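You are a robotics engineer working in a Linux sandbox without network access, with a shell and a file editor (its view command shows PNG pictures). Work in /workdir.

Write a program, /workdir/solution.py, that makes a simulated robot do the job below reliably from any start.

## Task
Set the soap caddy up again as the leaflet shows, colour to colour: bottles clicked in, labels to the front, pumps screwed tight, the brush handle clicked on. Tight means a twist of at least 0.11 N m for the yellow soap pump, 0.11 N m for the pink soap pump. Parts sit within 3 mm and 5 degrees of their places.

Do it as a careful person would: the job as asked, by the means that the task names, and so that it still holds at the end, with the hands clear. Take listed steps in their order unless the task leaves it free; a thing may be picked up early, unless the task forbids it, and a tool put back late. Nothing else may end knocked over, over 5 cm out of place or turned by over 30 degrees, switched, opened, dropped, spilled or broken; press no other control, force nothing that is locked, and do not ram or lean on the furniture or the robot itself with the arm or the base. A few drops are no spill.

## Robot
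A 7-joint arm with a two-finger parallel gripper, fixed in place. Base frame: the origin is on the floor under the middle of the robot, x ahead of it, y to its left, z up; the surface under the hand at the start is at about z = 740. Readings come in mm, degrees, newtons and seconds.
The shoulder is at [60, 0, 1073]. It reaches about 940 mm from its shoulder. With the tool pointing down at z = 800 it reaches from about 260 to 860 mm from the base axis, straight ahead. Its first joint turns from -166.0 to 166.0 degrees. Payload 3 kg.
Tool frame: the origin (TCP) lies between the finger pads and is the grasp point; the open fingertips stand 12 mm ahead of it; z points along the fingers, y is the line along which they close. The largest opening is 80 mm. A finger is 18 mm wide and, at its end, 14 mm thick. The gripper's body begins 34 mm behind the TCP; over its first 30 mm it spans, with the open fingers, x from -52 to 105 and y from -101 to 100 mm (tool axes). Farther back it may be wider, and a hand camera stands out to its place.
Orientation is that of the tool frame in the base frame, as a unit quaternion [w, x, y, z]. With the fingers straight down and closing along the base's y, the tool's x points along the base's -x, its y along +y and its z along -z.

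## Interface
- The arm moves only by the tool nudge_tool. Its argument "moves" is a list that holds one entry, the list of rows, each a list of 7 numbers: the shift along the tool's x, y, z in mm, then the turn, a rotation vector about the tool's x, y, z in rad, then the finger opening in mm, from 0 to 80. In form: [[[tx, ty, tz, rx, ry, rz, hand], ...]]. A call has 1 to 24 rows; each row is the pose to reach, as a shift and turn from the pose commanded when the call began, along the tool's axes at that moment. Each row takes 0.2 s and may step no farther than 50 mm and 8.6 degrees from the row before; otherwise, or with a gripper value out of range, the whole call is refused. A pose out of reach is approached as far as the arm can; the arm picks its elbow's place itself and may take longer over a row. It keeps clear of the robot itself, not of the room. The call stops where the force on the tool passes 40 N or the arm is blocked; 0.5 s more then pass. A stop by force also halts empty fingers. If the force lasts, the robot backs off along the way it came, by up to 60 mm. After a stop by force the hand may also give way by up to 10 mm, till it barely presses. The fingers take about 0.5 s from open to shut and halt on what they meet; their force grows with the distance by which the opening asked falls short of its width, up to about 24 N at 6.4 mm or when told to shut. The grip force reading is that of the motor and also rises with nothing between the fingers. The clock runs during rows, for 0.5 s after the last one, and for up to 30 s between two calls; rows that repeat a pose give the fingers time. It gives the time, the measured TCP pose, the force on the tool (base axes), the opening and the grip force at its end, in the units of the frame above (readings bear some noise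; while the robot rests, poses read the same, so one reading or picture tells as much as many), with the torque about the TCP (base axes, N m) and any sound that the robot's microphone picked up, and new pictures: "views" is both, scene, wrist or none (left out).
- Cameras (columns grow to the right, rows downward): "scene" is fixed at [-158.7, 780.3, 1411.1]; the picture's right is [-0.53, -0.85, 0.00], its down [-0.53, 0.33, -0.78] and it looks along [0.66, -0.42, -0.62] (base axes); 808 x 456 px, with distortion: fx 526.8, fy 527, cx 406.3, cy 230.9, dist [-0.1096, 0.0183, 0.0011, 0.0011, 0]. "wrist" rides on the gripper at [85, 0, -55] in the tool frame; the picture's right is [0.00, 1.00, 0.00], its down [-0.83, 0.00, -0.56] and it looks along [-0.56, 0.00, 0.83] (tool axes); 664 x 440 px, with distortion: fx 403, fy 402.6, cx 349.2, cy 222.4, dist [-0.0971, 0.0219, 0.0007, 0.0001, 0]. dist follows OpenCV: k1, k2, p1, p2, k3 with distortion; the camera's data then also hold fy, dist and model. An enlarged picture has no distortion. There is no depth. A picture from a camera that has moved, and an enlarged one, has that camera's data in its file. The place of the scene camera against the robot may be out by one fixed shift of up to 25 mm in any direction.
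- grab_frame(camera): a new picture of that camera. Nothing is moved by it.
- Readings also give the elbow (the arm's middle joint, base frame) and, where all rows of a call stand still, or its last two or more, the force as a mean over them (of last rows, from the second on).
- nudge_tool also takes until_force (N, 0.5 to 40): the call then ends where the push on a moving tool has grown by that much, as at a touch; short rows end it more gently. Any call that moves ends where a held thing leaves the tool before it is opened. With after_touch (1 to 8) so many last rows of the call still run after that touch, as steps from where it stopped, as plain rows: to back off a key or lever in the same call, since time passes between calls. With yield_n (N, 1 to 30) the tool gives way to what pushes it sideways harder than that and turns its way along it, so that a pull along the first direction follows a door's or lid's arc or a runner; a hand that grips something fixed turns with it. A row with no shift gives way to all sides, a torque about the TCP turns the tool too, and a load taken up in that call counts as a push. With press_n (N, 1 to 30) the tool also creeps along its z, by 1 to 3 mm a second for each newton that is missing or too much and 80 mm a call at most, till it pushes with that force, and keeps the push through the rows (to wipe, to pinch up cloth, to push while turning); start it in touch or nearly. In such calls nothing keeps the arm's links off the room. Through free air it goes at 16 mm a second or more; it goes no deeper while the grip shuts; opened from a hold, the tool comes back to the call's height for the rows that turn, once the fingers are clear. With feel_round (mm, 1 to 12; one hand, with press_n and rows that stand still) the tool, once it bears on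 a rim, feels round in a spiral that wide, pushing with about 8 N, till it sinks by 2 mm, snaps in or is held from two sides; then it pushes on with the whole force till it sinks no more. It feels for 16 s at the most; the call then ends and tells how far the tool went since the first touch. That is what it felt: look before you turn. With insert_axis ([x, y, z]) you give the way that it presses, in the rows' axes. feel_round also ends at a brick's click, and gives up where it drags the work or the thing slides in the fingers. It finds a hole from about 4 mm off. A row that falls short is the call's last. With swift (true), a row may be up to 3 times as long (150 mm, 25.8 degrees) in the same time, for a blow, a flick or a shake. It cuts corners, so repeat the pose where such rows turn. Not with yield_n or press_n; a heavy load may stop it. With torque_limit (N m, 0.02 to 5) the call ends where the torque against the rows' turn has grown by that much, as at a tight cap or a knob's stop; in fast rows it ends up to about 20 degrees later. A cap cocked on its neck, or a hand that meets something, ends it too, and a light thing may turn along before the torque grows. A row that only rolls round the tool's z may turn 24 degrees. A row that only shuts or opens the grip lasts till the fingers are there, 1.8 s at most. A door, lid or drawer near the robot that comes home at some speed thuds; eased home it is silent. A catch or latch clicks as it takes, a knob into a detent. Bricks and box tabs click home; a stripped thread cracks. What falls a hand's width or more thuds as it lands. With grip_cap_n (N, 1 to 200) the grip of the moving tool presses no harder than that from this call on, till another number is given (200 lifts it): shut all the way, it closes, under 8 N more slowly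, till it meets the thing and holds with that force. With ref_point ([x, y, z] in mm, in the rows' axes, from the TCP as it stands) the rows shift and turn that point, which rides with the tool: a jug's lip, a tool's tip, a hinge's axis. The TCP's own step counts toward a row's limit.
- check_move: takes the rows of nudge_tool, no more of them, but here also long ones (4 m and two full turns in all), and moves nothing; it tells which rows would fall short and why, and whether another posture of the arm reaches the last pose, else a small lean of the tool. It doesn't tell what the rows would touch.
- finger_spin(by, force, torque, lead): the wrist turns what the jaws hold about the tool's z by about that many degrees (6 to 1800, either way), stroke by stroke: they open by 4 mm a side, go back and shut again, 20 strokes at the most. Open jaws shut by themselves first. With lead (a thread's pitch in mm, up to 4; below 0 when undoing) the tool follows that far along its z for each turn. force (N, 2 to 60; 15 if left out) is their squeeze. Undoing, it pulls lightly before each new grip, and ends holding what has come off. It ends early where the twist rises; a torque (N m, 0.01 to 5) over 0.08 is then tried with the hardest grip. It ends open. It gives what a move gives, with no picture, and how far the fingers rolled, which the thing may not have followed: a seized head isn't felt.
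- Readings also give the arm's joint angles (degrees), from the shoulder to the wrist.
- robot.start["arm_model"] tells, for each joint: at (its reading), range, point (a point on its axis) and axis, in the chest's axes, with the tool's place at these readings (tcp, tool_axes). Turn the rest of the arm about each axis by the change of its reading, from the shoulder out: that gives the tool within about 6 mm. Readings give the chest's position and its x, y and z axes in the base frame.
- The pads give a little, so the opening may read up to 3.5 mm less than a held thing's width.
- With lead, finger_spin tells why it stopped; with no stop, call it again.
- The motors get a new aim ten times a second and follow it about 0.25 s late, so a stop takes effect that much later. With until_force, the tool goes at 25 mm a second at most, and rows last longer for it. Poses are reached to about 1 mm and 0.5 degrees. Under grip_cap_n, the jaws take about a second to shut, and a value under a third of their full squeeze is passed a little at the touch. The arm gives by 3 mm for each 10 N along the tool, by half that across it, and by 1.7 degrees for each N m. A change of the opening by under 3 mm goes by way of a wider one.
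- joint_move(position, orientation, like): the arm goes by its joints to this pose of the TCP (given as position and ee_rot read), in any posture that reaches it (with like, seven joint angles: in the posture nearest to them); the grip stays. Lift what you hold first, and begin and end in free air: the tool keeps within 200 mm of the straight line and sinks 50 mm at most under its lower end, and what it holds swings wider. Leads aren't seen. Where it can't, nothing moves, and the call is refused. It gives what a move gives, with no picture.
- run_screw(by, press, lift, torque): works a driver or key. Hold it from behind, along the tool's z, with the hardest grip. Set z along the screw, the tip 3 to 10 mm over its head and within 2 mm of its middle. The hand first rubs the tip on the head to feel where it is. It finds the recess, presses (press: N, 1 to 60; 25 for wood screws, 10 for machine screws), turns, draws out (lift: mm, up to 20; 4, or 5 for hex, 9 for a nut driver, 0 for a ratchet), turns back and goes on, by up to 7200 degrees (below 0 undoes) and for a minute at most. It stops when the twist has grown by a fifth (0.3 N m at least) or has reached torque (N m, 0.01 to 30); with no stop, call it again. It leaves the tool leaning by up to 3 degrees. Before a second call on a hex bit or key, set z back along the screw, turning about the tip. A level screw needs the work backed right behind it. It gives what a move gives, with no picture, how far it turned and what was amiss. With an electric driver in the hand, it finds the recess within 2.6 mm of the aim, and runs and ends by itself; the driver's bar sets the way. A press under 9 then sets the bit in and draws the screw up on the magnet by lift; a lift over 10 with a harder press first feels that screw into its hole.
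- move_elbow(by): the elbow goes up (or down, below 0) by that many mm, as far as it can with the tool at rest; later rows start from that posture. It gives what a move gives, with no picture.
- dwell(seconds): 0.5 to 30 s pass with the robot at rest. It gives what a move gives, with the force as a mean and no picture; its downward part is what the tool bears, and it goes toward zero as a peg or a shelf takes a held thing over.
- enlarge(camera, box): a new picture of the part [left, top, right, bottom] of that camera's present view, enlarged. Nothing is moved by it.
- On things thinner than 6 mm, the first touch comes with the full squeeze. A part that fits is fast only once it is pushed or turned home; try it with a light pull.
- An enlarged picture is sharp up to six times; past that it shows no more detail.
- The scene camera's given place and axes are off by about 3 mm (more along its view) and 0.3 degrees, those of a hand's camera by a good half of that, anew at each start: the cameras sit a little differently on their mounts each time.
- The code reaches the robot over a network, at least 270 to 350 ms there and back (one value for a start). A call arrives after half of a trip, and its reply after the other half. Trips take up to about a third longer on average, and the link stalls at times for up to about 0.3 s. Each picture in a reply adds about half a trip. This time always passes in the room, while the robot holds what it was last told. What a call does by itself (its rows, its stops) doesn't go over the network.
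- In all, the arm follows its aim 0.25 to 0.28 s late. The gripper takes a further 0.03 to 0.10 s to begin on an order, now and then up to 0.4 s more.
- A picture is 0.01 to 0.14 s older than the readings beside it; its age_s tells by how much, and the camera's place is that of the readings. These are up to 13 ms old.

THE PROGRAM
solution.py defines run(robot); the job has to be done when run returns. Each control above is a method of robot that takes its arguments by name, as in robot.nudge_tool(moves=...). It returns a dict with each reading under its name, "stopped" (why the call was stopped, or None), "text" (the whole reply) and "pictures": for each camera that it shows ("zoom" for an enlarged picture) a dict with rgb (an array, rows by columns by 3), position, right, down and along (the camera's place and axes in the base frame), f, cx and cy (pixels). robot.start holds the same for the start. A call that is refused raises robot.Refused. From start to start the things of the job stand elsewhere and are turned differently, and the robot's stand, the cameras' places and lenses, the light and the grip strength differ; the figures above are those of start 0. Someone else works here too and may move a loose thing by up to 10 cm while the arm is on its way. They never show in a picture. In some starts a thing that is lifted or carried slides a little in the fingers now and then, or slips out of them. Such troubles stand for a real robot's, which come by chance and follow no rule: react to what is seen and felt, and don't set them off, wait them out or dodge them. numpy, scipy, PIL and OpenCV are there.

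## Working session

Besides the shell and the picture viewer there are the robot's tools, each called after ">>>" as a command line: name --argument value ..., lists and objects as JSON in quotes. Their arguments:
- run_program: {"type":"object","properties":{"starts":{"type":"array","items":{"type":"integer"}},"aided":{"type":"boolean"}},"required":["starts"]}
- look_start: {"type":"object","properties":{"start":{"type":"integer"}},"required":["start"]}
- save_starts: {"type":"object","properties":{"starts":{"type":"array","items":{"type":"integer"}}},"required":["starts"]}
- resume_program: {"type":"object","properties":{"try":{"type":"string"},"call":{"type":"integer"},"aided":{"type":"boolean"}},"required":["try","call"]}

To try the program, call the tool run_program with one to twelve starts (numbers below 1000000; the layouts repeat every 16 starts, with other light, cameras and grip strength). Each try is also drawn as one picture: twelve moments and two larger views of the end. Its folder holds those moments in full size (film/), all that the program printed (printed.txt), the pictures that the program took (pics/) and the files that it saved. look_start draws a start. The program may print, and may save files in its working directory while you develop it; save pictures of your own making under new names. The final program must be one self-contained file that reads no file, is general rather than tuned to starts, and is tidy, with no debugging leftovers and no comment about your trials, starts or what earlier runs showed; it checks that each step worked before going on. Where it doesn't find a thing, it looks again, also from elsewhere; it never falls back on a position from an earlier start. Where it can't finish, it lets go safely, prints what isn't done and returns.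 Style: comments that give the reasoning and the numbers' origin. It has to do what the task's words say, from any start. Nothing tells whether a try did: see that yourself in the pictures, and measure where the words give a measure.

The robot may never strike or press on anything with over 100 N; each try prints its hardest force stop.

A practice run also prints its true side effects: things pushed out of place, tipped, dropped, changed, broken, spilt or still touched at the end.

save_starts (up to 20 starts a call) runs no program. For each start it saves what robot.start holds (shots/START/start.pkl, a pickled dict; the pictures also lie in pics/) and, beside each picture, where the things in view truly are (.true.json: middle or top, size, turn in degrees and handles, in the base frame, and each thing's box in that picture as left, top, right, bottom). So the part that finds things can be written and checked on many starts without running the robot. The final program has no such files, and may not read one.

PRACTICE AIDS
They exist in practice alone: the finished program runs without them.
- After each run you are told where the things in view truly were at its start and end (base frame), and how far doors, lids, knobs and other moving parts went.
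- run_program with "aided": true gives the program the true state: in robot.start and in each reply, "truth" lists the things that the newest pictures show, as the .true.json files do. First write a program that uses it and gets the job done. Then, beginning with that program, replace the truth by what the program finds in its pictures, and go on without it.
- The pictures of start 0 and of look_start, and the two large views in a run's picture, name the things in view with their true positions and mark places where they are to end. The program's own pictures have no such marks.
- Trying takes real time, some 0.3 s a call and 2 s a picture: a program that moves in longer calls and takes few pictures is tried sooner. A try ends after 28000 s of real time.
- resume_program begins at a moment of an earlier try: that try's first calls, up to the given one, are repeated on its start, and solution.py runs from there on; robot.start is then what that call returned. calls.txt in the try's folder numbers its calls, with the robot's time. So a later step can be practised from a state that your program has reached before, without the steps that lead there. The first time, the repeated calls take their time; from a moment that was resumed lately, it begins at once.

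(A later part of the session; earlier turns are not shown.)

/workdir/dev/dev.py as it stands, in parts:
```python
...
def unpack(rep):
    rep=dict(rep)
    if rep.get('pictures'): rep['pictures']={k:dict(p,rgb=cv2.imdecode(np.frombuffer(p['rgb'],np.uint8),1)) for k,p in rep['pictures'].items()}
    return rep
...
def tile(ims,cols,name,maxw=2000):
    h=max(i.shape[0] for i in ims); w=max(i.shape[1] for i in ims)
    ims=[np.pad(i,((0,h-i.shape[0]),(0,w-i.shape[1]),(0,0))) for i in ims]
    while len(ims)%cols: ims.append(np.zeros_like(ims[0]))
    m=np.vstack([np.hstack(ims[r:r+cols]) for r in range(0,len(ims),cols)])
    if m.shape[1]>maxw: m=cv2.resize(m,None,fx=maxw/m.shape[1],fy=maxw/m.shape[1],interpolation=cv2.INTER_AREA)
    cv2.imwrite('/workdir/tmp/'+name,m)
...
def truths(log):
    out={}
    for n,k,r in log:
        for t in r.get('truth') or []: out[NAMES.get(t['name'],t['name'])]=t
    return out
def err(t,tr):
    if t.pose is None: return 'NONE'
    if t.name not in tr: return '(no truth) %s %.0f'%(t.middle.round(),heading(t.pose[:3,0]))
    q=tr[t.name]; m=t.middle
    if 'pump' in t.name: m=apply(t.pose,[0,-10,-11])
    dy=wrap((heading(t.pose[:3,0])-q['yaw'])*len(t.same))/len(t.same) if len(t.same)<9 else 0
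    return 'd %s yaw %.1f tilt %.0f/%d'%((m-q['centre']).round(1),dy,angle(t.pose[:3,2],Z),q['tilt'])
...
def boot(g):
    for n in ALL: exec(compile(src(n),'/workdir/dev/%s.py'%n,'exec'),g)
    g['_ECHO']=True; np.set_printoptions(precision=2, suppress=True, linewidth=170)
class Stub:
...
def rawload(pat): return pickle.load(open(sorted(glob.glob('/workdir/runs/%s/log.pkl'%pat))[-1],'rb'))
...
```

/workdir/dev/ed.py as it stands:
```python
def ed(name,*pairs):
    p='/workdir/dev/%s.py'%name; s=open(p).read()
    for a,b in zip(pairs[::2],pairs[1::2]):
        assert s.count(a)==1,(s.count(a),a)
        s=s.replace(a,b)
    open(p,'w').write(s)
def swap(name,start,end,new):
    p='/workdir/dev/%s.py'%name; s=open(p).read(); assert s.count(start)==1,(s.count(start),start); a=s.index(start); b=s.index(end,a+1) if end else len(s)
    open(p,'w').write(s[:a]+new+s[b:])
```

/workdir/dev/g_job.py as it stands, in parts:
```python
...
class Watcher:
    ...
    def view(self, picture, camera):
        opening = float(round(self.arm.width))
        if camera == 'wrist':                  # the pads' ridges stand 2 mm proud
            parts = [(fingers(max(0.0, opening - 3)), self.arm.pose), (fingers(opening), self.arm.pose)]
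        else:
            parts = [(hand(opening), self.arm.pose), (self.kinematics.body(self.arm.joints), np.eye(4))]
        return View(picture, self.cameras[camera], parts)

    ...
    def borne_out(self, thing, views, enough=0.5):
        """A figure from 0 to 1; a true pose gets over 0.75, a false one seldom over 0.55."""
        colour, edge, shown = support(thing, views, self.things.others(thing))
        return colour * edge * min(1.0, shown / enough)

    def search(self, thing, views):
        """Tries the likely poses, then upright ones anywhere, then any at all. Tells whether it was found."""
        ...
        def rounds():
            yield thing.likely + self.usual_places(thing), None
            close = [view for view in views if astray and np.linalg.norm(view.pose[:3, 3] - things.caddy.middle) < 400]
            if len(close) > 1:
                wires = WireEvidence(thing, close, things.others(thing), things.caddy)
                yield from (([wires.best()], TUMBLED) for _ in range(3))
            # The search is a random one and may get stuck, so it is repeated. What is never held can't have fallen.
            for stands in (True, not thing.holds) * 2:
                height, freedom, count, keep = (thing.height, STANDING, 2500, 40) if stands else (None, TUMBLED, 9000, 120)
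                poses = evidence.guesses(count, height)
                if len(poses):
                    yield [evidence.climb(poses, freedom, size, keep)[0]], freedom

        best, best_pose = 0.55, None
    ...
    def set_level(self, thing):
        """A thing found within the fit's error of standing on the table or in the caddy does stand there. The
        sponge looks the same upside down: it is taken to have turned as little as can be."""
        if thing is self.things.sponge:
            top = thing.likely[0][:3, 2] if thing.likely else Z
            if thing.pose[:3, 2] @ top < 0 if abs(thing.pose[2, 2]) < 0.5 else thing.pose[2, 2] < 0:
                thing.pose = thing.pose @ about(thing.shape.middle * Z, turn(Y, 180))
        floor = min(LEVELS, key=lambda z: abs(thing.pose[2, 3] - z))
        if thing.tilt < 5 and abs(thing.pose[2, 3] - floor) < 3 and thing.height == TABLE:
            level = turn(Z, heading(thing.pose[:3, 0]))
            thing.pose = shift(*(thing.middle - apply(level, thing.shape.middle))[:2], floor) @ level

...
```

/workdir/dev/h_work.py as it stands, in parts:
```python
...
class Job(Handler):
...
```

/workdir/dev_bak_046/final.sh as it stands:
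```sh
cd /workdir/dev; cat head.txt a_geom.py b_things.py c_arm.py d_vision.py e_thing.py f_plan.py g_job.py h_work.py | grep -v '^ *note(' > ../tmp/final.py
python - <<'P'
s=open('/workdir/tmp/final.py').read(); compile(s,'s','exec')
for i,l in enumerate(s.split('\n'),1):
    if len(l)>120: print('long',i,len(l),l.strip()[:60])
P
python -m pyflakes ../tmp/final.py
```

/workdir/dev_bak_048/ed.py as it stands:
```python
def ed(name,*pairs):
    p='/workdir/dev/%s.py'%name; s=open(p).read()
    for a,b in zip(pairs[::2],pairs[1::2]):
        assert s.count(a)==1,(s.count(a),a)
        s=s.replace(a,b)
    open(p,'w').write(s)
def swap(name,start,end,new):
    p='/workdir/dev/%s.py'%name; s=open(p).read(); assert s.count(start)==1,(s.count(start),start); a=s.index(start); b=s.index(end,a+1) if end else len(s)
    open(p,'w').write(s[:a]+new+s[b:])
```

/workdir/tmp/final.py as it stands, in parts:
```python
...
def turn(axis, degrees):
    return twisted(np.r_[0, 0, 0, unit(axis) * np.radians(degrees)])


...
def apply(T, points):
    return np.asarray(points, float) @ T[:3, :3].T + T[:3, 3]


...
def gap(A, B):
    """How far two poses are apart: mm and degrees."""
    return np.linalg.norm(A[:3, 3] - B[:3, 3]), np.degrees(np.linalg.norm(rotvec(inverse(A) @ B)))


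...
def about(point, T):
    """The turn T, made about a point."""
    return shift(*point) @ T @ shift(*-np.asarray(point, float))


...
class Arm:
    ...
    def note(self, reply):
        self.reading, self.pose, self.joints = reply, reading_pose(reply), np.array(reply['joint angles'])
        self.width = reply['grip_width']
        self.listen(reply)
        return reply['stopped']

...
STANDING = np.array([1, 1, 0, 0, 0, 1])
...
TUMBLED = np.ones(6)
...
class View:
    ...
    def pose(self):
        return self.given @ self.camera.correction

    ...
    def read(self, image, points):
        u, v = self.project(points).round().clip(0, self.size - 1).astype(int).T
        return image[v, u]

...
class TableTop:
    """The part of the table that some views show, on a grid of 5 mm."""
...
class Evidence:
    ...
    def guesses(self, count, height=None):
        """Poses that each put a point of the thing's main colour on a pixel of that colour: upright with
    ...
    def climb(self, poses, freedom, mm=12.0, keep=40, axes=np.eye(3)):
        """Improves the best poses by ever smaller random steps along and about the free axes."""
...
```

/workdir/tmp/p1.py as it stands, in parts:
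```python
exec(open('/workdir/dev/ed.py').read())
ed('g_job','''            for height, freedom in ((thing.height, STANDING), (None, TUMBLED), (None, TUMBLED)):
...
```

```bash
cd /workdir; ls runs/049_start2006/pics/*.png | xargs -n1 basename | sed 's/.png//' | sed -n 1,60p | tr '\n' ' '; grep -n "" runs/049_start2006/calls.txt | sed -n 75,150p | cut -d: -f2 | tr '\n' ';'
```

```text
000_scene 000_wrist 006_wrist 012_wrist 016_wrist 021_wrist 026_wrist 032_wrist 038_wrist 046_wrist 051_wrist 052_scene 057_wrist 062_wrist 063_scene 067_wrist 071_wrist 077_wrist 085_wrist 089_wrist 095_wrist 100_wrist 101_scene 104_wrist 109_wrist 118_scene 119_wrist 124_wrist 130_wrist 136_wrist 137_scene 143_wrist 144_scene 147_wrist 152_wrist 153_wrist 154_scene 159_wrist 165_wrist 169_wrist 170_scene 173_wrist 177_wrist 183_wrist 190_wrist 195_wrist 200_wrist 205_wrist 206_scene 209_wrist 213_wrist 217_wrist 224_wrist 228_wrist 233_wrist 238_wrist 244_wrist 245_scene 247_wrist 251_wrist 75 166.0 s nudge_tool;76 170.0 s nudge_tool;77 170.4 s grab_frame;78 175.2 s check_move;79 179.7 s nudge_tool;80 184.1 s nudge_tool;81 184.5 s grab_frame;82 185.1 s grab_frame;83 189.3 s nudge_tool;84 192.7 s nudge_tool;85 193.1 s grab_frame;86 196.1 s nudge_tool;87 197.3 s nudge_tool;88 199.1 s nudge_tool;89 199.4 s grab_frame;90 200.7 s check_move;91 202.4 s nudge_tool;92 203.5 s nudge_tool;93 204.9 s nudge_tool;94 207.1 s nudge_tool;95 208.6 s nudge_tool;96 210.0 s nudge_tool;97 210.3 s grab_frame;98 210.9 s grab_frame;99 214.4 s move_elbow;100 214.8 s check_move;101 216.8 s nudge_tool;102 217.8 s nudge_tool;103 218.1 s grab_frame;104 219.7 s move_elbow;105 220.0 s check_move;106 224.1 s nudge_tool;107 228.2 s nudge_tool;108 228.5 s grab_frame;109 232.1 s check_move;110 233.1 s nudge_tool;111 237.3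 s nudge_tool;112 241.3 s nudge_tool;113 241.7 s grab_frame;114 242.3 s grab_frame;115 243.8 s nudge_tool;116 248.4 s move_elbow;117 248.8 s check_move;118 250.0 s nudge_tool;119 251.1 s nudge_tool;120 251.4 s grab_frame;121 251.9 s grab_frame;122 256.6 s nudge_tool;123 260.7 s nudge_tool;124 261.0 s grab_frame;125 263.6 s nudge_tool;126 264.9 s nudge_tool;127 267.2 s nudge_tool;128 267.5 s grab_frame;129 268.3 s grab_frame;130 268.9 s grab_frame;131 272.9 s check_move;132 274.8 s nudge_tool;133 280.0 s nudge_tool;134 281.9 s nudge_tool;135 282.2 s grab_frame;136 283.8 s nudge_tool;137 286.6 s nudge_tool;138 287.7 s nudge_tool;139 289.4 s nudge_tool;140 289.8 s grab_frame;141 290.8 s check_move;142 292.7 s nudge_tool;143 294.9 s nudge_tool;144 295.2 s grab_frame;145 295.8 s grab_frame;146 300.7 s nudge_tool;147 304.9 s nudge_tool;148 305.2 s grab_frame;149 307.9 s nudge_tool;150 309.6 s nudge_tool;
```

```bash
cd /workdir; cat > tmp/t106.py <<'EOF'
exec(open('/workdir/dev/dev.py').read()); import numpy as np, cv2
ims=[cv2.imread(glob.glob('/workdir/runs/049_start2006/pics/%03d_*.png'%i)[0]) for i in (104,109,119,124,130,136,147,152,159)]
tile(ims,3,'a.png',1500)
EOF
python3 tmp/t106.py
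```

```text
(no output)
```

View /workdir/tmp/a.png

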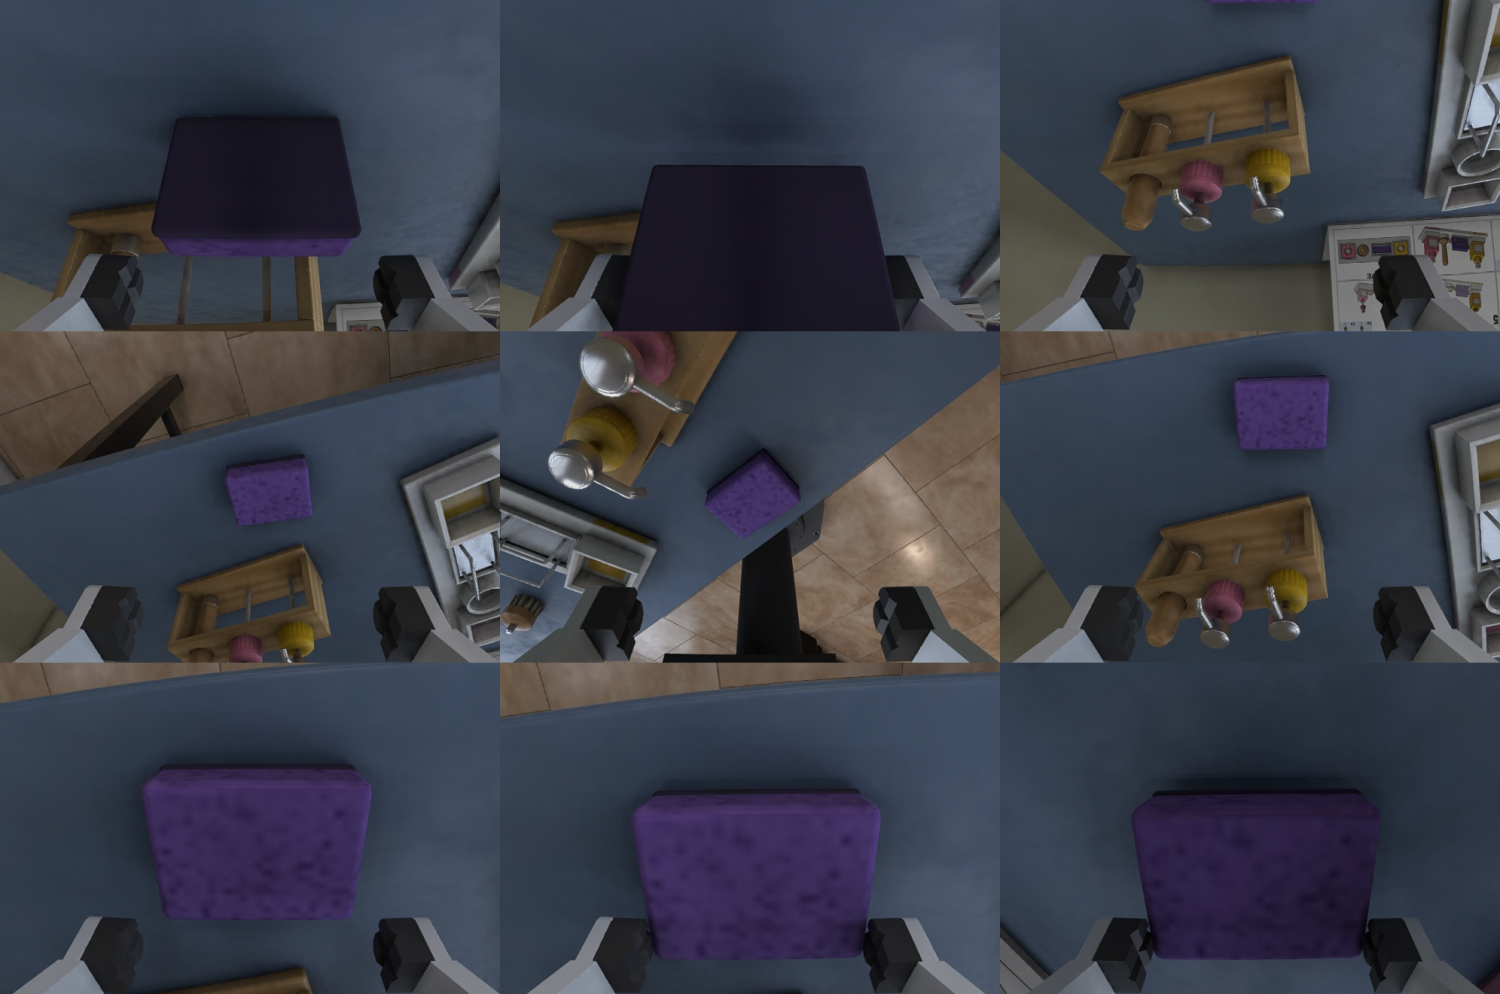

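```bash
cd /workdir; cat > tmp/p2.py <<'EOF'
exec(open('/workdir/dev/ed.py').read())
ed('g_job','''            for stands in (True, not thing.holds) * 2:
                height, freedom, count, keep = (thing.height, STANDING, 2500, 40) if stands else (None, TUMBLED, 9000, 120)
                poses = evidence.guesses(count, height)
                if len(poses):
                    yield [evidence.climb(poses, freedom, size, keep)[0]], freedom
''','''            for stands in (True, not thing.holds) * 2:
                poses = evidence.guesses(2500, thing.height) if stands else evidence.guesses(9000)
                freedom, keep = (STANDING, 40) if stands else (TUMBLED, 120)
                if len(poses):
                    yield [evidence.climb(poses, freedom, size, keep)[0]], freedom
''')
ed('g_job','''        sponge looks the same upside down: it is taken to have turned as little as can be."""
        if thing is self.things.sponge:
            top = thing.likely[0][:3, 2] if thing.likely else Z
            if thing.pose[:3, 2] @ top < 0 if abs(thing.pose[2, 2]) < 0.5 else thing.pose[2, 2] < 0:
                thing.pose = thing.pose @ about(thing.shape.middle * Z, turn(Y, 180))
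''','''        sponge looks the same upside down: if it lies, it is taken to have turned as little as can be."""
        if thing is self.things.sponge:
            ways = thing.pose, thing.pose @ about(thing.shape.middle * Z, turn(Y, 180))
            fell = thing.likely and 60 < thing.tilt < 120
            thing.pose = min(ways, key=lambda pose: gap(pose, thing.likely[0])[1] if fell else -pose[2, 2])
''')
EOF
python3 tmp/p2.py; bash dev/final.sh; cat dev/f_plan.py
```

```text
once: ['numpy']
attrs never read set()
2279 lines


# ---------------------------------------------------------------------------
# Planning: ways to hold and to go that are in reach and keep clear
# ---------------------------------------------------------------------------

FAR = 25.0                                     # clearances are told up to this
ABOVE_ALL = TABLE + 190                        # the tallest thing, a loose pump on its bottle, ends 168 mm up
CAMERA_ELEVATION = 55.8                        # of the hand's camera while the tool points down
HAND_CAMERA = shift(85, 0, -55) @ turn(Y, CAMERA_ELEVATION - 90) @ turn(Z, 90)

Plan = collections.namedtuple('Plan', 'grasp goal cost')


def spread(width):
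    """The opening with which to come and go: 6 mm to spare on each side."""
    return min(OPEN, width + 12.0)


def lowest(solid, pose):
    return (solid.corners @ pose[2, :3]).min() + pose[2, 3]


def raised(pose, by):
    return shift(z=by) @ pose


def resting(solid, pose, spot):
    """The pose, shifted till the solid rests on a spot."""
    return shift(*spot) @ shift(*-apply(pose, solid.middle)[:2], -lowest(solid, pose)) @ pose


def above_all(pose):
    """The pose, raised till the whole hand is above everything."""
    return raised(pose, max(0, ABOVE_ALL - lowest(hand(OPEN), pose)))


def eye_pose(target, azimuth, elevation, distance):
    """The tool's pose from which its camera looks at a point."""
    pose = tool_pose((0, 0, 0), azimuth, (0, np.radians(elevation - CAMERA_ELEVATION)))
    camera = pose @ HAND_CAMERA
    return shift(*(target - distance * camera[:3, 2] - camera[:3, 3])) @ pose


def way_out(thing, grasp):
    """How far the open hand goes back along its fingers till they are clear of the thing."""
    points = apply(inverse(grasp.pose), thing.shape.cloud)
    return max(30.0, 12 + 10 - points[np.abs(points[:, 0]) < 20, 2].min())


class Room:
    """The obstacles: the table, some things, and the scene camera, which stands near the arm."""

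    def __init__(self, things, kinematics, camera):
        self.kinematics, self.camera = kinematics, camera
        self.clouds = [(thing.middle, thing.shape.radius, apply(thing.pose, thing.shape.cloud).astype(np.float32))
                       for thing in things]
        self.high = np.vstack([camera] + [cloud[cloud[:, 2] > TABLE + 60][::6] for _, _, cloud in self.clouds])

    def clearance(self, solid, poses):
        """The least distance of a solid from the obstacles over some poses."""
        least, low, high = FAR, solid.corners.min(0), solid.corners.max(0)
        for pose in poses:
            least = min(least, lowest(solid, pose) - TABLE)
            back, centre = inverse(pose).astype(np.float32), apply(pose, solid.middle)
            for middle, radius, cloud in self.clouds:
                if least > 0 and np.linalg.norm(middle - centre) < radius + solid.radius + least:
                    points = cloud @ back[:3, :3].T + back[:3, 3]
                    points = points[((points > low - least) & (points < high + least)).all(1)]
                    least = min(least, solid.distance(points).min(initial=FAR))
            if least <= 0:
                break
        return least

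    def space(self, spots, level):
        """How far each spot is, seen from above, from all that rises over a level."""
        points = np.vstack([self.camera] + [cloud[cloud[:, 2] > level][::10] for _, _, cloud in self.clouds])
        return np.array([np.linalg.norm(points[:, :2] - spot[:2], axis=1).min() for spot in spots])

    def arm_clear(self, postures):
        for q in postures:
            for a, b, radius in self.kinematics.links(q):
                along = ((self.high - a) @ (b - a) / ((b - a) @ (b - a))).clip(0, 1)
                distance = np.linalg.norm(self.high - a - along[:, None] * (b - a), axis=1) - radius
                if distance.min() < 10 or distance[0] < 70 or min(a[2], b[2]) < TABLE + radius + 10:
                    return False
        return True

    def headroom(self, thing, pose, margin=9.0):
        """How far above a pose the thing is clear of all that stands round it."""
        for by in np.arange(160.0, 0, -4):
            if self.clearance(thing.shape, [raised(pose, by)]) < margin:
                return by + 4
        return 12.0

    def visit(self, tool, grasp, back, least):
        """The cost of the hand's coming to a pose and leaving it, with and without the thing."""
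        open_hand, out = hand(spread(grasp.width)), tool @ shift(z=-back)
        rise = np.arange(0, max(1, ABOVE_ALL - lowest(open_hand, out)), 30)
        clear = self.clearance(open_hand, [tool, tool @ shift(z=-back / 2)] + [raised(out, by) for by in rise])
        if clear >= least:
            clear = min(clear, self.clearance(hand(grasp.width), [raised(tool, by) for by in (15, 40, 75)]))
        return np.inf if clear < least else 4 * max(0, 1 - clear / 12) ** 2

    def reach(self, tools, back=45):
        """The cost of each pose to the arm, which also has to be able to draw back from it and to rise."""
        tools = np.asarray(tools)
        q, spare = self.kinematics.solve(tools)
        if back:
            for poses in (shift(z=80) @ tools, [above_all(tool) for tool in tools @ shift(z=-back)]):
                spare = np.minimum(spare, self.kinematics.solve(poses, q, rounds=12)[1])
        lean = np.degrees(np.arccos(-tools[:, 2, 2].clip(-1, 1)))
        return np.where((spare > 5) & (lean < 85), np.maximum(0, 20 - spare) / 6 + (lean / 45) ** 2, np.inf), q

    def plans(self, thing, goals=None, holds=None):
        """Ways to take a thing and, if goals are given, to set it down at one of them; the best first."""
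        holds = [g for g in holds or thing.ways_to_hold() if (thing.pose @ g.pose)[2, 2] < -0.4
                 and lowest(hand(spread(g.width)), thing.pose @ g.pose) > TABLE + 2]
        rising = [raised(thing.pose, by) for by in range(20, 120, 4)]
        if not holds or thing.tilt > 45 and self.clearance(thing.shape, rising) < -1.5:
            return                             # what has fallen under the stand's shelf would lift the stand
        reach, postures = self.reach([thing.pose @ g.pose for g in holds])
        # Costs are only worked out for what is first in the queue, and put it back by as much.
        queue = [(g.cost + r + 1.5 * sum(max(gap(g.pose, other.pose)) < 16 for other in thing.spoilt), k, None, False)
                 for k, (g, r) in enumerate(zip(holds, reach)) if r < np.inf]
        heapq.heapify(queue)
        count, visits = itertools.count(), {}
        while queue:
            cost, k, place, checked = heapq.heappop(queue)
            grasp = holds[k]
            if checked:
                yield Plan(grasp, place and goals[place[1]], cost)
            elif place is None:
                own = thing.shape.cloud
                if hand(grasp.width + 7).distance(apply(inverse(grasp.pose), own)).min() < 2.5:
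                    continue
                cost += self.visit(thing.pose @ grasp.pose, grasp, way_out(thing, grasp), 2.0)
                if cost == np.inf or not self.arm_clear([postures[k]]):
                    continue
                if goals is None:
                    heapq.heappush(queue, (cost, k, (), True))
                    continue
                for j, (r, q) in enumerate(zip(*self.reach(np.asarray(goals) @ grasp.pose))):
                    if r < np.inf:
                        rolled = abs(q[6] - postures[k][6]) / 400
                        heapq.heappush(queue, (cost + r + rolled, k, (next(count), j, q), False))
            else:
                tool = goals[place[1]] @ grasp.pose
                key = (*tool[:3].round(1).ravel(), grasp.width)
                if key not in visits:
                    visits[key] = self.visit(tool, grasp, way_out(thing, grasp), 0.5) \
                        if self.arm_clear([place[2]]) else np.inf
                if visits[key] < np.inf:
                    heapq.heappush(queue, (cost + visits[key], k, place, True))

    def routes(self, start, q, goal, solids, floor):
        """Ways up, across and down, each leg as (pose, degrees turned); the lowest and shortest first.
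        solids ride with the tool, and cross with their lowest points above the floor. Far out the arm doesn't
        reach high, so at need the way across slopes, and the way up draws in."""
        least = [pose[2, 3] + max(0, *(floor - lowest(solid, pose @ at) for solid, at in solids))
                 for pose in (start, goal)]
        inward = unit((self.kinematics.shoulder - (start + goal)[:3, 3] / 2) * [1, 1, 0])
        short = wrap(yaw_and_tilt(goal)[0] - yaw_and_tilt(start)[0])
        turnings = short, short - np.copysign(360, short)
        for (levels, drawn_in), rise, aside, turning in itertools.product(
                (([max(least)] * 2, 0), (least, 0), (least, 70)), (0, 25, 50, 85, 130, 200), (0, 90, -90), turnings):
            up, over = (raised(pose, level + rise - pose[2, 3]) for pose, level in zip((start, goal), levels))
            up = shift(*(drawn_in * inward)) @ up
            legs = [(up, 0), (over, turning), (goal, 0)]
            if aside:                          # all the turning is done at a place nearer in or farther out
                via = (up + over)[:3, 3] / 2 + aside * inward
                before, after = (shift(*(via - pose[:3, 3])) @ pose for pose in (up, over))
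                legs[1:2] = [(before, 0), (after, turning), (over, 0)]
            paths = [sampled(a, *leg) for a, leg in zip([start] + [pose for pose, _ in legs], legs)]
            crossing = sum(paths[0 if drawn_in else 1:-1], [])
            if all(self.clearance(solid, [pose @ at for pose in crossing]) >= 10 for solid, at in solids) \
                    and all(self.clearance(solid, [pose @ at for pose in paths[-1]]) >= 1 for solid, at in solids):
                postures = self.kinematics.follow(q, sum(paths, []))
                if postures is not None and self.arm_clear(postures[::2]):
                    yield legs, sum(paths, [])
```

```bash
cd /workdir; cat > tmp/t107.py <<'EOF'
exec(open('/workdir/dev/dev.py').read()); boot(globals()); _ECHO=False
orig=np.random.default_rng
for d in sorted(glob.glob('/workdir/runs/%s_start*'%sys.argv[1])):
    run=os.path.basename(d); log=rawload(run); J=Job(Stub(unpack(log[0][2]))); views=[]
    for n,k,r in log[:30]:
        if 'position' in r: J.arm.note(r)
        if n=='grab_frame' and len(views)<5: views.append(J.view(unpack(r)['pictures']['wrist'],'wrist'))
    J.table=TableTop(views); tr=truths(log[:24]); out=[]; t0=time.time()
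    for seed in (1,2,3):
        np.random.default_rng=lambda s,seed=seed: orig(s+100*seed)
        for t in J.things.all: t.pose=None; t.likely=[]
        for t in J.things.all[:(11 if seed==1 else 2)]:
            r=J.search(t,views); q=r and J.borne_out(t,views)
            m=None if not r else apply(t.pose,[0,-10,-11]) if 'pump' in t.name else t.middle
            if not r or q<0.7 or t.name in tr and np.linalg.norm(m-tr[t.name]['centre'])>12: out.append('%d %s %s %.2f'%(seed,t.name,err(t,tr),q))
    _print(run,round(time.time()-t0),out,flush=True)
    del log
EOF
export OMP_NUM_THREADS=1 OPENBLAS_NUM_THREADS=1; (timeout 570 python3 tmp/t107.py 047 > tmp/o1.txt 2>&1 &) ; timeout 570 python3 tmp/t107.py 048 > tmp/o2.txt 2>&1; cat tmp/o1.txt tmp/o2.txt
```

```text
047_start208 55 []
047_start209 48 []
047_start212 51 []
047_start213 53 []
047_start214 59 ['1 brush handle NONE 0.00']
047_start215 54 []
047_start216 49 []
047_start217 48 []
047_start218 52 []
048_start222 56 []
048_start223 45 []
048_start224 50 []
048_start225 59 []
048_start226 53 []
048_start227 47 []
048_start228 52 []
048_start229 43 []
048_start230 55 ['1 brush handle NONE 0.00']
```

```bash
cd /workdir; bash dev/final.sh; cp tmp/final.py solution.py; cp tmp/final.py tmp/final_051.py; df -h /workdir | tail -1
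```

```text
once: ['numpy']
attrs never read set()
2279 lines
/dev/vda        252G   13G   69G  16% /
```

>>> run_program --starts '[2012,2013,2014,2015,2016,2017,2018,2019,2020,2021,2022,2023]'

```text
start 2012: the program ran to its end; ended at 1200 s after 577 calls; force stops 0; side effects: none; picture: runs/051_start2012/film.png
truly, at the start (base frame, mm): soap caddy middle [556.0, 387.0, 760.0], turned -87.0 degrees; sponge rack middle [288.0, 603.0, 763.0], turned 130.0 degrees; scouring sponge middle [459.0, 211.0, 768.0], turned -76.0 degrees; brush head middle [235.0, 478.0, 763.0], turned 141.0 degrees; dish soap bottle middle [390.0, 778.0, 796.0], turned -171.0 degrees; yellow soap pump middle [729.0, 265.0, 811.0], turned -42.0 degrees; hand soap bottle middle [409.0, 541.0, 796.0], turned -51.0 degrees; pink soap pump middle [770.0, 228.0, 811.0], turned -42.0 degrees; brush handle middle [818.0, 199.0, 806.0], turned -42.0 degrees
truly, at the end (base frame, mm): soap caddy middle [556.0, 387.0, 760.0], turned -86.0 degrees; sponge rack middle [553.0, 418.0, 777.0], turned -86.0 degrees; scouring sponge middle [554.0, 417.0, 786.0], turned -86.0 degrees; brush head middle [559.0, 337.0, 777.0], turned 107.0 degrees; dish soap bottle middle [548.0, 500.0, 810.0], turned -88.0 degrees; yellow soap pump middle [538.0, 499.0, 841.0], turned -86.0 degrees; hand soap bottle middle [563.0, 275.0, 810.0], turned -88.0 degrees; pink soap pump middle [552.0, 274.0, 841.0], turned -89.0 degrees; brush handle middle [559.0, 337.0, 848.0], turned -43.0 degrees; drying stand middle [777.0, 236.0, 781.0], turned -42.0 degrees
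rack in place: the rack is not where it was
rack in place: the thing slipped out of the fingers
yellow bottle clicked in place: the thing slipped out of the fingers
The caddy is set up.

start 2013: the program ran to its end; ended at 1022 s after 470 calls; force stops 1, the hardest at 40 N; side effects: none; picture: runs/051_start2013/film.png
truly, at the start (base frame, mm): soap caddy middle [447.0, 355.0, 760.0], turned -139.0 degrees; sponge rack middle [59.0, 546.0, 763.0], turned 66.0 degrees; scouring sponge middle [429.0, 133.0, 768.0], turned -72.0 degrees; brush head middle [119.0, 439.0, 763.0], turned 91.0 degrees; dish soap bottle middle [390.0, 627.0, 796.0], turned -65.0 degrees; yellow soap pump middle [635.0, 320.0, 811.0], turned -72.0 degrees; hand soap bottle middle [438.0, 520.0, 796.0], turned 114.0 degrees; pink soap pump middle [653.0, 267.0, 811.0], turned -72.0 degrees; brush handle middle [680.0, 218.0, 806.0], turned -72.0 degrees; drying stand middle [662.0, 271.0, 781.0], turned -72.0 degrees
truly, at the end (base frame, mm): soap caddy middle [447.0, 354.0, 760.0], turned -139.0 degrees; sponge rack middle [471.0, 376.0, 777.0], turned 41.0 degrees; scouring sponge middle [471.0, 376.0, 786.0], turned -139.0 degrees; brush head middle [409.0, 321.0, 777.0], turned 55.0 degrees; dish soap bottle middle [532.0, 429.0, 810.0], turned -139.0 degrees; yellow soap pump middle [525.0, 436.0, 841.0], turned -138.0 degrees; hand soap bottle middle [362.0, 280.0, 810.0], turned -140.0 degrees; pink soap pump middle [355.0, 288.0, 841.0], turned -140.0 degrees; brush handle middle [409.0, 321.0, 848.0], turned -52.0 degrees
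rack in place: the thing slipped out of the fingers
The caddy is set up.

start 2014: the program ran to its end; ended at 1005 s after 469 calls; force stops 0; side effects: none; picture: runs/051_start2014/film.png
truly, at the start (base frame, mm): soap caddy middle [563.0, 352.0, 760.0], turned -34.0 degrees; sponge rack middle [309.0, 403.0, 763.0], turned -153.0 degrees; scouring sponge middle [597.0, 21.0, 768.0], turned -51.0 degrees; brush head middle [449.0, 233.0, 763.0], turned 83.0 degrees; dish soap bottle middle [277.0, 533.0, 796.0], turned -128.0 degrees; yellow soap pump middle [778.0, 254.0, 811.0], turned -72.0 degrees; hand soap bottle middle [422.0, 587.0, 796.0], turned 119.0 degrees; pink soap pump middle [795.0, 201.0, 811.0], turned -72.0 degrees; brush handle middle [821.0, 152.0, 806.0], turned -72.0 degrees
truly, at the end (base frame, mm): soap caddy middle [563.0, 351.0, 760.0], turned -34.0 degrees; sponge rack middle [537.0, 370.0, 777.0], turned 146.0 degrees; scouring sponge middle [537.0, 370.0, 786.0], turned -34.0 degrees; brush head middle [603.0, 323.0, 777.0], turned 87.0 degrees; dish soap bottle middle [469.0, 414.0, 810.0], turned -34.0 degrees; yellow soap pump middle [464.0, 406.0, 841.0], turned -33.0 degrees; hand soap bottle middle [657.0, 288.0, 810.0], turned -35.0 degrees; pink soap pump middle [651.0, 280.0, 841.0], turned -34.0 degrees; brush handle middle [603.0, 323.0, 848.0], turned -61.0 degrees; drying stand middle [805.0, 204.0, 781.0], turned -72.0 degrees; leaflet middle [666.0, 584.0, 873.0], turned -42.0 degrees
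The caddy is set up.

start 2015: the program ran to its end; ended at 1411 s after 636 calls; force stops 0; side effects: none; picture: runs/051_start2015/film.png
truly, at the start (base frame, mm): soap caddy middle [492.0, 341.0, 760.0], turned -39.0 degrees; sponge rack middle [213.0, 457.0, 763.0], turned -44.0 degrees; scouring sponge middle [608.0, 72.0, 768.0], turned -120.0 degrees; brush head middle [359.0, 263.0, 763.0], turned -164.0 degrees; dish soap bottle middle [313.0, 618.0, 796.0], turned -166.0 degrees; yellow soap pump middle [773.0, 288.0, 811.0], turned -39.0 degrees; hand soap bottle middle [327.0, 507.0, 796.0], turned -30.0 degrees; pink soap pump middle [815.0, 253.0, 811.0], turned -39.0 degrees; brush handle middle [864.0, 226.0, 806.0], turned -39.0 degrees; leaflet middle [612.0, 558.0, 873.0], turned -40.0 degrees
truly, at the end (base frame, mm): soap caddy middle [491.0, 341.0, 760.0], turned -39.0 degrees; sponge rack middle [467.0, 360.0, 777.0], turned -39.0 degrees; scouring sponge middle [468.0, 360.0, 786.0], turned -39.0 degrees; brush head middle [530.0, 310.0, 777.0], turned -177.0 degrees; dish soap bottle middle [403.0, 412.0, 810.0], turned -40.0 degrees; yellow soap pump middle [397.0, 404.0, 841.0], turned -40.0 degrees; hand soap bottle middle [579.0, 270.0, 810.0], turned -38.0 degrees; pink soap pump middle [573.0, 262.0, 841.0], turned -39.0 degrees; brush handle middle [530.0, 310.0, 848.0], turned -26.0 degrees; leaflet middle [612.0, 558.0, 873.0], turned -40.0 degrees
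yellow pump facing the front: the spout is 4 degrees off
The caddy is set up.

start 2016: the program ran to its end; ended at 1349 s after 600 calls; force stops 0; side effects: none; picture: runs/051_start2016/film.png
truly, at the start (base frame, mm): soap caddy middle [565.0, 379.0, 760.0], turned -144.0 degrees; sponge rack middle [469.0, 534.0, 763.0], turned 162.0 degrees; scouring sponge middle [546.0, 200.0, 768.0], turned -149.0 degrees; brush head middle [332.0, 747.0, 763.0], turned -2.0 degrees; dish soap bottle middle [336.0, 571.0, 796.0], turned 39.0 degrees; yellow soap pump middle [734.0, 341.0, 811.0], turned -70.0 degrees; hand soap bottle middle [405.0, 610.0, 796.0], turned 44.0 degrees; pink soap pump middle [752.0, 289.0, 811.0], turned -70.0 degrees; brush handle middle [781.0, 241.0, 806.0], turned -70.0 degrees
truly, at the end (base frame, mm): soap caddy middle [564.0, 378.0, 760.0], turned -144.0 degrees; sponge rack middle [589.0, 397.0, 777.0], turned -144.0 degrees; scouring sponge middle [590.0, 397.0, 786.0], turned -144.0 degrees; brush head middle [525.0, 348.0, 777.0], turned -33.0 degrees; dish soap bottle middle [655.0, 444.0, 810.0], turned -143.0 degrees; yellow soap pump middle [649.0, 452.0, 841.0], turned -143.0 degrees; hand soap bottle middle [473.0, 311.0, 810.0], turned -144.0 degrees; pink soap pump middle [467.0, 319.0, 841.0], turned -143.0 degrees; brush handle middle [525.0, 348.0, 848.0], turned -54.0 degrees; drying stand middle [762.0, 293.0, 781.0], turned -70.0 degrees
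pink pump facing the front: the spout is -3 degrees off
The caddy is set up.

start 2017: the program ran to its end; ended at 1302 s after 612 calls; force stops 0; side effects: none; picture: runs/051_start2017/film.png
truly, at the start (base frame, mm): soap caddy middle [495.0, 371.0, 760.0], turned -41.0 degrees; sponge rack middle [302.0, 379.0, 763.0], turned -15.0 degrees; scouring sponge middle [596.0, 45.0, 768.0], turned 133.0 degrees; brush head middle [542.0, 479.0, 763.0], turned 162.0 degrees; dish soap bottle middle [182.0, 681.0, 796.0], turned 8.0 degrees; yellow soap pump middle [719.0, 277.0, 811.0], turned 57.0 degrees; hand soap bottle middle [321.0, 516.0, 796.0], turned 12.0 degrees; pink soap pump middle [778.0, 221.0, 811.0], turned -38.0 degrees; brush handle middle [828.0, 195.0, 806.0], turned -38.0 degrees; leaflet middle [670.0, 569.0, 873.0], turned -48.0 degrees
truly, at the end (base frame, mm): soap caddy middle [496.0, 370.0, 760.0], turned -42.0 degrees; sponge rack middle [473.0, 390.0, 777.0], turned -42.0 degrees; scouring sponge middle [472.0, 389.0, 786.0], turned -42.0 degrees; brush head middle [533.0, 338.0, 777.0], turned 128.0 degrees; dish soap bottle middle [412.0, 445.0, 810.0], turned -43.0 degrees; yellow soap pump middle [405.0, 438.0, 841.0], turned -40.0 degrees; hand soap bottle middle [580.0, 295.0, 810.0], turned -41.0 degrees; pink soap pump middle [574.0, 288.0, 841.0], turned -41.0 degrees; brush handle middle [533.0, 338.0, 848.0], turned -11.0 degrees; drying stand middle [785.0, 228.0, 781.0], turned -38.0 degrees
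rack in place: the thing slipped out of the fingers
sponge in place: the thing slipped out of the fingers
yellow bottle clicked in place: the thing slipped out of the fingers
The caddy is set up.

start 2018: the program ran to its end; ended at 972 s after 449 calls; force stops 0; side effects: none; picture: runs/051_start2018/film.png
truly, at the start (base frame, mm): soap caddy middle [494.0, 249.0, 760.0], turned 32.0 degrees; sponge rack middle [299.0, 452.0, 763.0], turned 139.0 degrees; scouring sponge middle [656.0, 50.0, 768.0], turned 59.0 degrees; brush head middle [487.0, 425.0, 763.0], turned 10.0 degrees; dish soap bottle middle [276.0, 627.0, 796.0], turned -70.0 degrees; yellow soap pump middle [713.0, 225.0, 811.0], turned -69.0 degrees; hand soap bottle middle [383.0, 370.0, 796.0], turned -11.0 degrees; pink soap pump middle [733.0, 173.0, 811.0], turned -69.0 degrees; brush handle middle [762.0, 125.0, 806.0], turned -69.0 degrees; drying stand middle [742.0, 177.0, 781.0], turned -69.0 degrees
truly, at the end (base frame, mm): soap caddy middle [494.0, 248.0, 760.0], turned 32.0 degrees; sponge rack middle [468.0, 232.0, 777.0], turned -148.0 degrees; scouring sponge middle [468.0, 231.0, 786.0], turned 32.0 degrees; brush head middle [537.0, 274.0, 777.0], turned -5.0 degrees; dish soap bottle middle [398.0, 189.0, 810.0], turned 33.0 degrees; yellow soap pump middle [403.0, 180.0, 841.0], turned 33.0 degrees; hand soap bottle middle [590.0, 308.0, 810.0], turned 31.0 degrees; pink soap pump middle [595.0, 300.0, 841.0], turned 32.0 degrees; brush handle middle [537.0, 274.0, 848.0], turned -49.0 degrees; drying stand middle [742.0, 177.0, 781.0], turned -69.0 degrees
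The caddy is set up.

start 2019: the program ran to its end; ended at 1809 s after 817 calls; force stops 0; side effects: none; picture: runs/051_start2019/film.png
truly, at the start (base frame, mm): soap caddy middle [414.0, 318.0, 760.0], turned 30.0 degrees; sponge rack middle [292.0, 698.0, 763.0], turned 146.0 degrees; scouring sponge middle [541.0, 111.0, 768.0], turned 138.0 degrees; brush head middle [292.0, 418.0, 763.0], turned -149.0 degrees; dish soap bottle middle [212.0, 619.0, 796.0], turned -135.0 degrees; yellow soap pump middle [661.0, 239.0, 811.0], turned -51.0 degrees; hand soap bottle middle [248.0, 494.0, 796.0], turned -10.0 degrees; pink soap pump middle [695.0, 196.0, 811.0], turned -51.0 degrees; brush handle middle [737.0, 160.0, 806.0], turned -51.0 degrees; drying stand middle [703.0, 203.0, 781.0], turned -51.0 degrees; leaflet middle [647.0, 515.0, 873.0], turned -52.0 degrees
truly, at the end (base frame, mm): soap caddy middle [414.0, 318.0, 760.0], turned 30.0 degrees; sponge rack middle [388.0, 303.0, 777.0], turned -149.0 degrees; scouring sponge middle [387.0, 303.0, 786.0], turned 30.0 degrees; brush head middle [458.0, 344.0, 777.0], turned -108.0 degrees; dish soap bottle middle [317.0, 261.0, 810.0], turned 31.0 degrees; yellow soap pump middle [322.0, 252.0, 841.0], turned 32.0 degrees; hand soap bottle middle [511.0, 375.0, 810.0], turned 30.0 degrees; pink soap pump middle [517.0, 367.0, 841.0], turned 30.0 degrees; brush handle middle [458.0, 344.0, 848.0], turned -28.0 degrees; drying stand middle [703.0, 203.0, 781.0], turned -51.0 degrees
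yellow pump facing the front: the spout is -4 degrees off
pink pump facing the front: the spout is -6 degrees off
The caddy is set up.

start 2020: the program ran to its end; ended at 1085 s after 498 calls; force stops 0; side effects: none; picture: runs/051_start2020/film.png
truly, at the start (base frame, mm): soap caddy middle [452.0, 476.0, 760.0], turned -97.0 degrees; sponge rack middle [192.0, 563.0, 763.0], turned 74.0 degrees; scouring sponge middle [608.0, 196.0, 768.0], turned 24.0 degrees; brush head middle [157.0, 685.0, 763.0], turned -61.0 degrees; dish soap bottle middle [302.0, 837.0, 796.0], turned 83.0 degrees; yellow soap pump middle [620.0, 340.0, 811.0], turned -13.0 degrees; hand soap bottle middle [389.0, 736.0, 796.0], turned -150.0 degrees; pink soap pump middle [674.0, 328.0, 811.0], turned -13.0 degrees; brush handle middle [729.0, 326.0, 806.0], turned -13.0 degrees; drying stand middle [676.0, 338.0, 781.0], turned -13.0 degrees
truly, at the end (base frame, mm): soap caddy middle [452.0, 475.0, 760.0], turned -97.0 degrees; sponge rack middle [455.0, 506.0, 777.0], turned 83.0 degrees; scouring sponge middle [454.0, 505.0, 786.0], turned -97.0 degrees; brush head middle [446.0, 426.0, 777.0], turned -99.0 degrees; dish soap bottle middle [464.0, 587.0, 810.0], turned -98.0 degrees; yellow soap pump middle [454.0, 588.0, 841.0], turned -96.0 degrees; hand soap bottle middle [439.0, 363.0, 810.0], turned -96.0 degrees; pink soap pump middle [429.0, 364.0, 841.0], turned -96.0 degrees; brush handle middle [446.0, 426.0, 848.0], turned 7.0 degrees; drying stand middle [676.0, 338.0, 781.0], turned -13.0 degrees
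brush head in place: the brush head is not where it was
The caddy is set up.

start 2021: the program ran to its end; ended at 972 s after 441 calls; force stops 0; side effects: none; picture: runs/051_start2021/film.png
truly, at the start (base frame, mm): soap caddy middle [379.0, 319.0, 760.0], turned -152.0 degrees; sponge rack middle [133.0, 377.0, 763.0], turned -42.0 degrees; scouring sponge middle [567.0, -29.0, 768.0], turned 3.0 degrees; brush head middle [259.0, 424.0, 763.0], turned -50.0 degrees; dish soap bottle middle [168.0, 455.0, 796.0], turned -84.0 degrees; yellow soap pump middle [539.0, 186.0, 811.0], turned -31.0 degrees; hand soap bottle middle [341.0, 538.0, 796.0], turned -96.0 degrees; pink soap pump middle [586.0, 157.0, 811.0], turned -31.0 degrees; brush handle middle [639.0, 138.0, 806.0], turned -31.0 degrees; drying stand middle [592.0, 166.0, 781.0], turned -31.0 degrees; leaflet middle [652.0, 538.0, 873.0], turned -46.0 degrees
truly, at the end (base frame, mm): soap caddy middle [379.0, 319.0, 760.0], turned -152.0 degrees; sponge rack middle [407.0, 334.0, 777.0], turned 28.0 degrees; scouring sponge middle [407.0, 334.0, 786.0], turned -152.0 degrees; brush head middle [335.0, 295.0, 777.0], turned -57.0 degrees; dish soap bottle middle [479.0, 371.0, 810.0], turned -151.0 degrees; yellow soap pump middle [474.0, 380.0, 841.0], turned -150.0 degrees; hand soap bottle middle [279.0, 266.0, 810.0], turned -153.0 degrees; pink soap pump middle [275.0, 275.0, 841.0], turned -156.0 degrees; brush handle middle [335.0, 295.0, 848.0], turned 6.0 degrees; drying stand middle [592.0, 166.0, 781.0], turned -31.0 degrees
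The caddy is set up.

start 2022: the program ran to its end; ended at 1361 s after 632 calls; force stops 0; side effects: none; picture: runs/051_start2022/film.png
truly, at the start (base frame, mm): soap caddy middle [560.0, 293.0, 760.0], turned 60.0 degrees; sponge rack middle [449.0, 567.0, 763.0], turned 118.0 degrees; scouring sponge middle [631.0, 57.0, 768.0], turned 130.0 degrees; brush head middle [404.0, 352.0, 763.0], turned 95.0 degrees; dish soap bottle middle [226.0, 604.0, 796.0], turned -55.0 degrees; yellow soap pump middle [683.0, 103.0, 811.0], turned -34.0 degrees; hand soap bottle middle [327.0, 536.0, 796.0], turned -10.0 degrees; pink soap pump middle [728.0, 72.0, 811.0], turned -34.0 degrees; brush handle middle [779.0, 50.0, 806.0], turned -34.0 degrees
truly, at the end (base frame, mm): soap caddy middle [561.0, 293.0, 760.0], turned 60.0 degrees; sponge rack middle [546.0, 265.0, 777.0], turned 60.0 degrees; scouring sponge middle [547.0, 266.0, 786.0], turned 60.0 degrees; brush head middle [587.0, 336.0, 777.0], turned 77.0 degrees; dish soap bottle middle [504.0, 195.0, 810.0], turned 62.0 degrees; yellow soap pump middle [513.0, 190.0, 841.0], turned 60.0 degrees; hand soap bottle middle [617.0, 391.0, 810.0], turned 58.0 degrees; pink soap pump middle [626.0, 386.0, 841.0], turned 61.0 degrees; brush handle middle [587.0, 336.0, 848.0], turned -1.0 degrees
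yellow pump facing the front: the spout is -3 degrees off
The caddy is set up.

start 2023: the program ran to its end; ended at 1142 s after 524 calls; force stops 0; side effects: none; picture: runs/051_start2023/film.png
truly, at the start (base frame, mm): soap caddy middle [531.0, 301.0, 760.0], turned -26.0 degrees; sponge rack middle [501.0, 105.0, 763.0], turned -28.0 degrees; scouring sponge middle [846.0, 161.0, 768.0], turned -171.0 degrees; brush head middle [364.0, 602.0, 763.0], turned 0.0 degrees; dish soap bottle middle [286.0, 427.0, 796.0], turned -6.0 degrees; yellow soap pump middle [573.0, 134.0, 772.0], turned 84.0 degrees; hand soap bottle middle [401.0, 480.0, 796.0], turned 79.0 degrees; pink soap pump middle [733.0, 19.0, 811.0], turned -26.0 degrees; brush handle middle [787.0, 5.0, 806.0], turned -26.0 degrees; drying stand middle [737.0, 29.0, 781.0], turned -26.0 degrees
truly, at the end (base frame, mm): soap caddy middle [530.0, 301.0, 760.0], turned -26.0 degrees; sponge rack middle [502.0, 314.0, 777.0], turned -26.0 degrees; scouring sponge middle [502.0, 315.0, 786.0], turned -26.0 degrees; brush head middle [575.0, 278.0, 777.0], turned -15.0 degrees; dish soap bottle middle [429.0, 351.0, 810.0], turned -25.0 degrees; yellow soap pump middle [425.0, 341.0, 841.0], turned -24.0 degrees; hand soap bottle middle [632.0, 251.0, 810.0], turned -28.0 degrees; pink soap pump middle [627.0, 243.0, 841.0], turned -28.0 degrees; brush handle middle [575.0, 278.0, 848.0], turned 5.0 degrees; leaflet middle [711.0, 525.0, 873.0], turned -43.0 degrees
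The caddy is set up.
```

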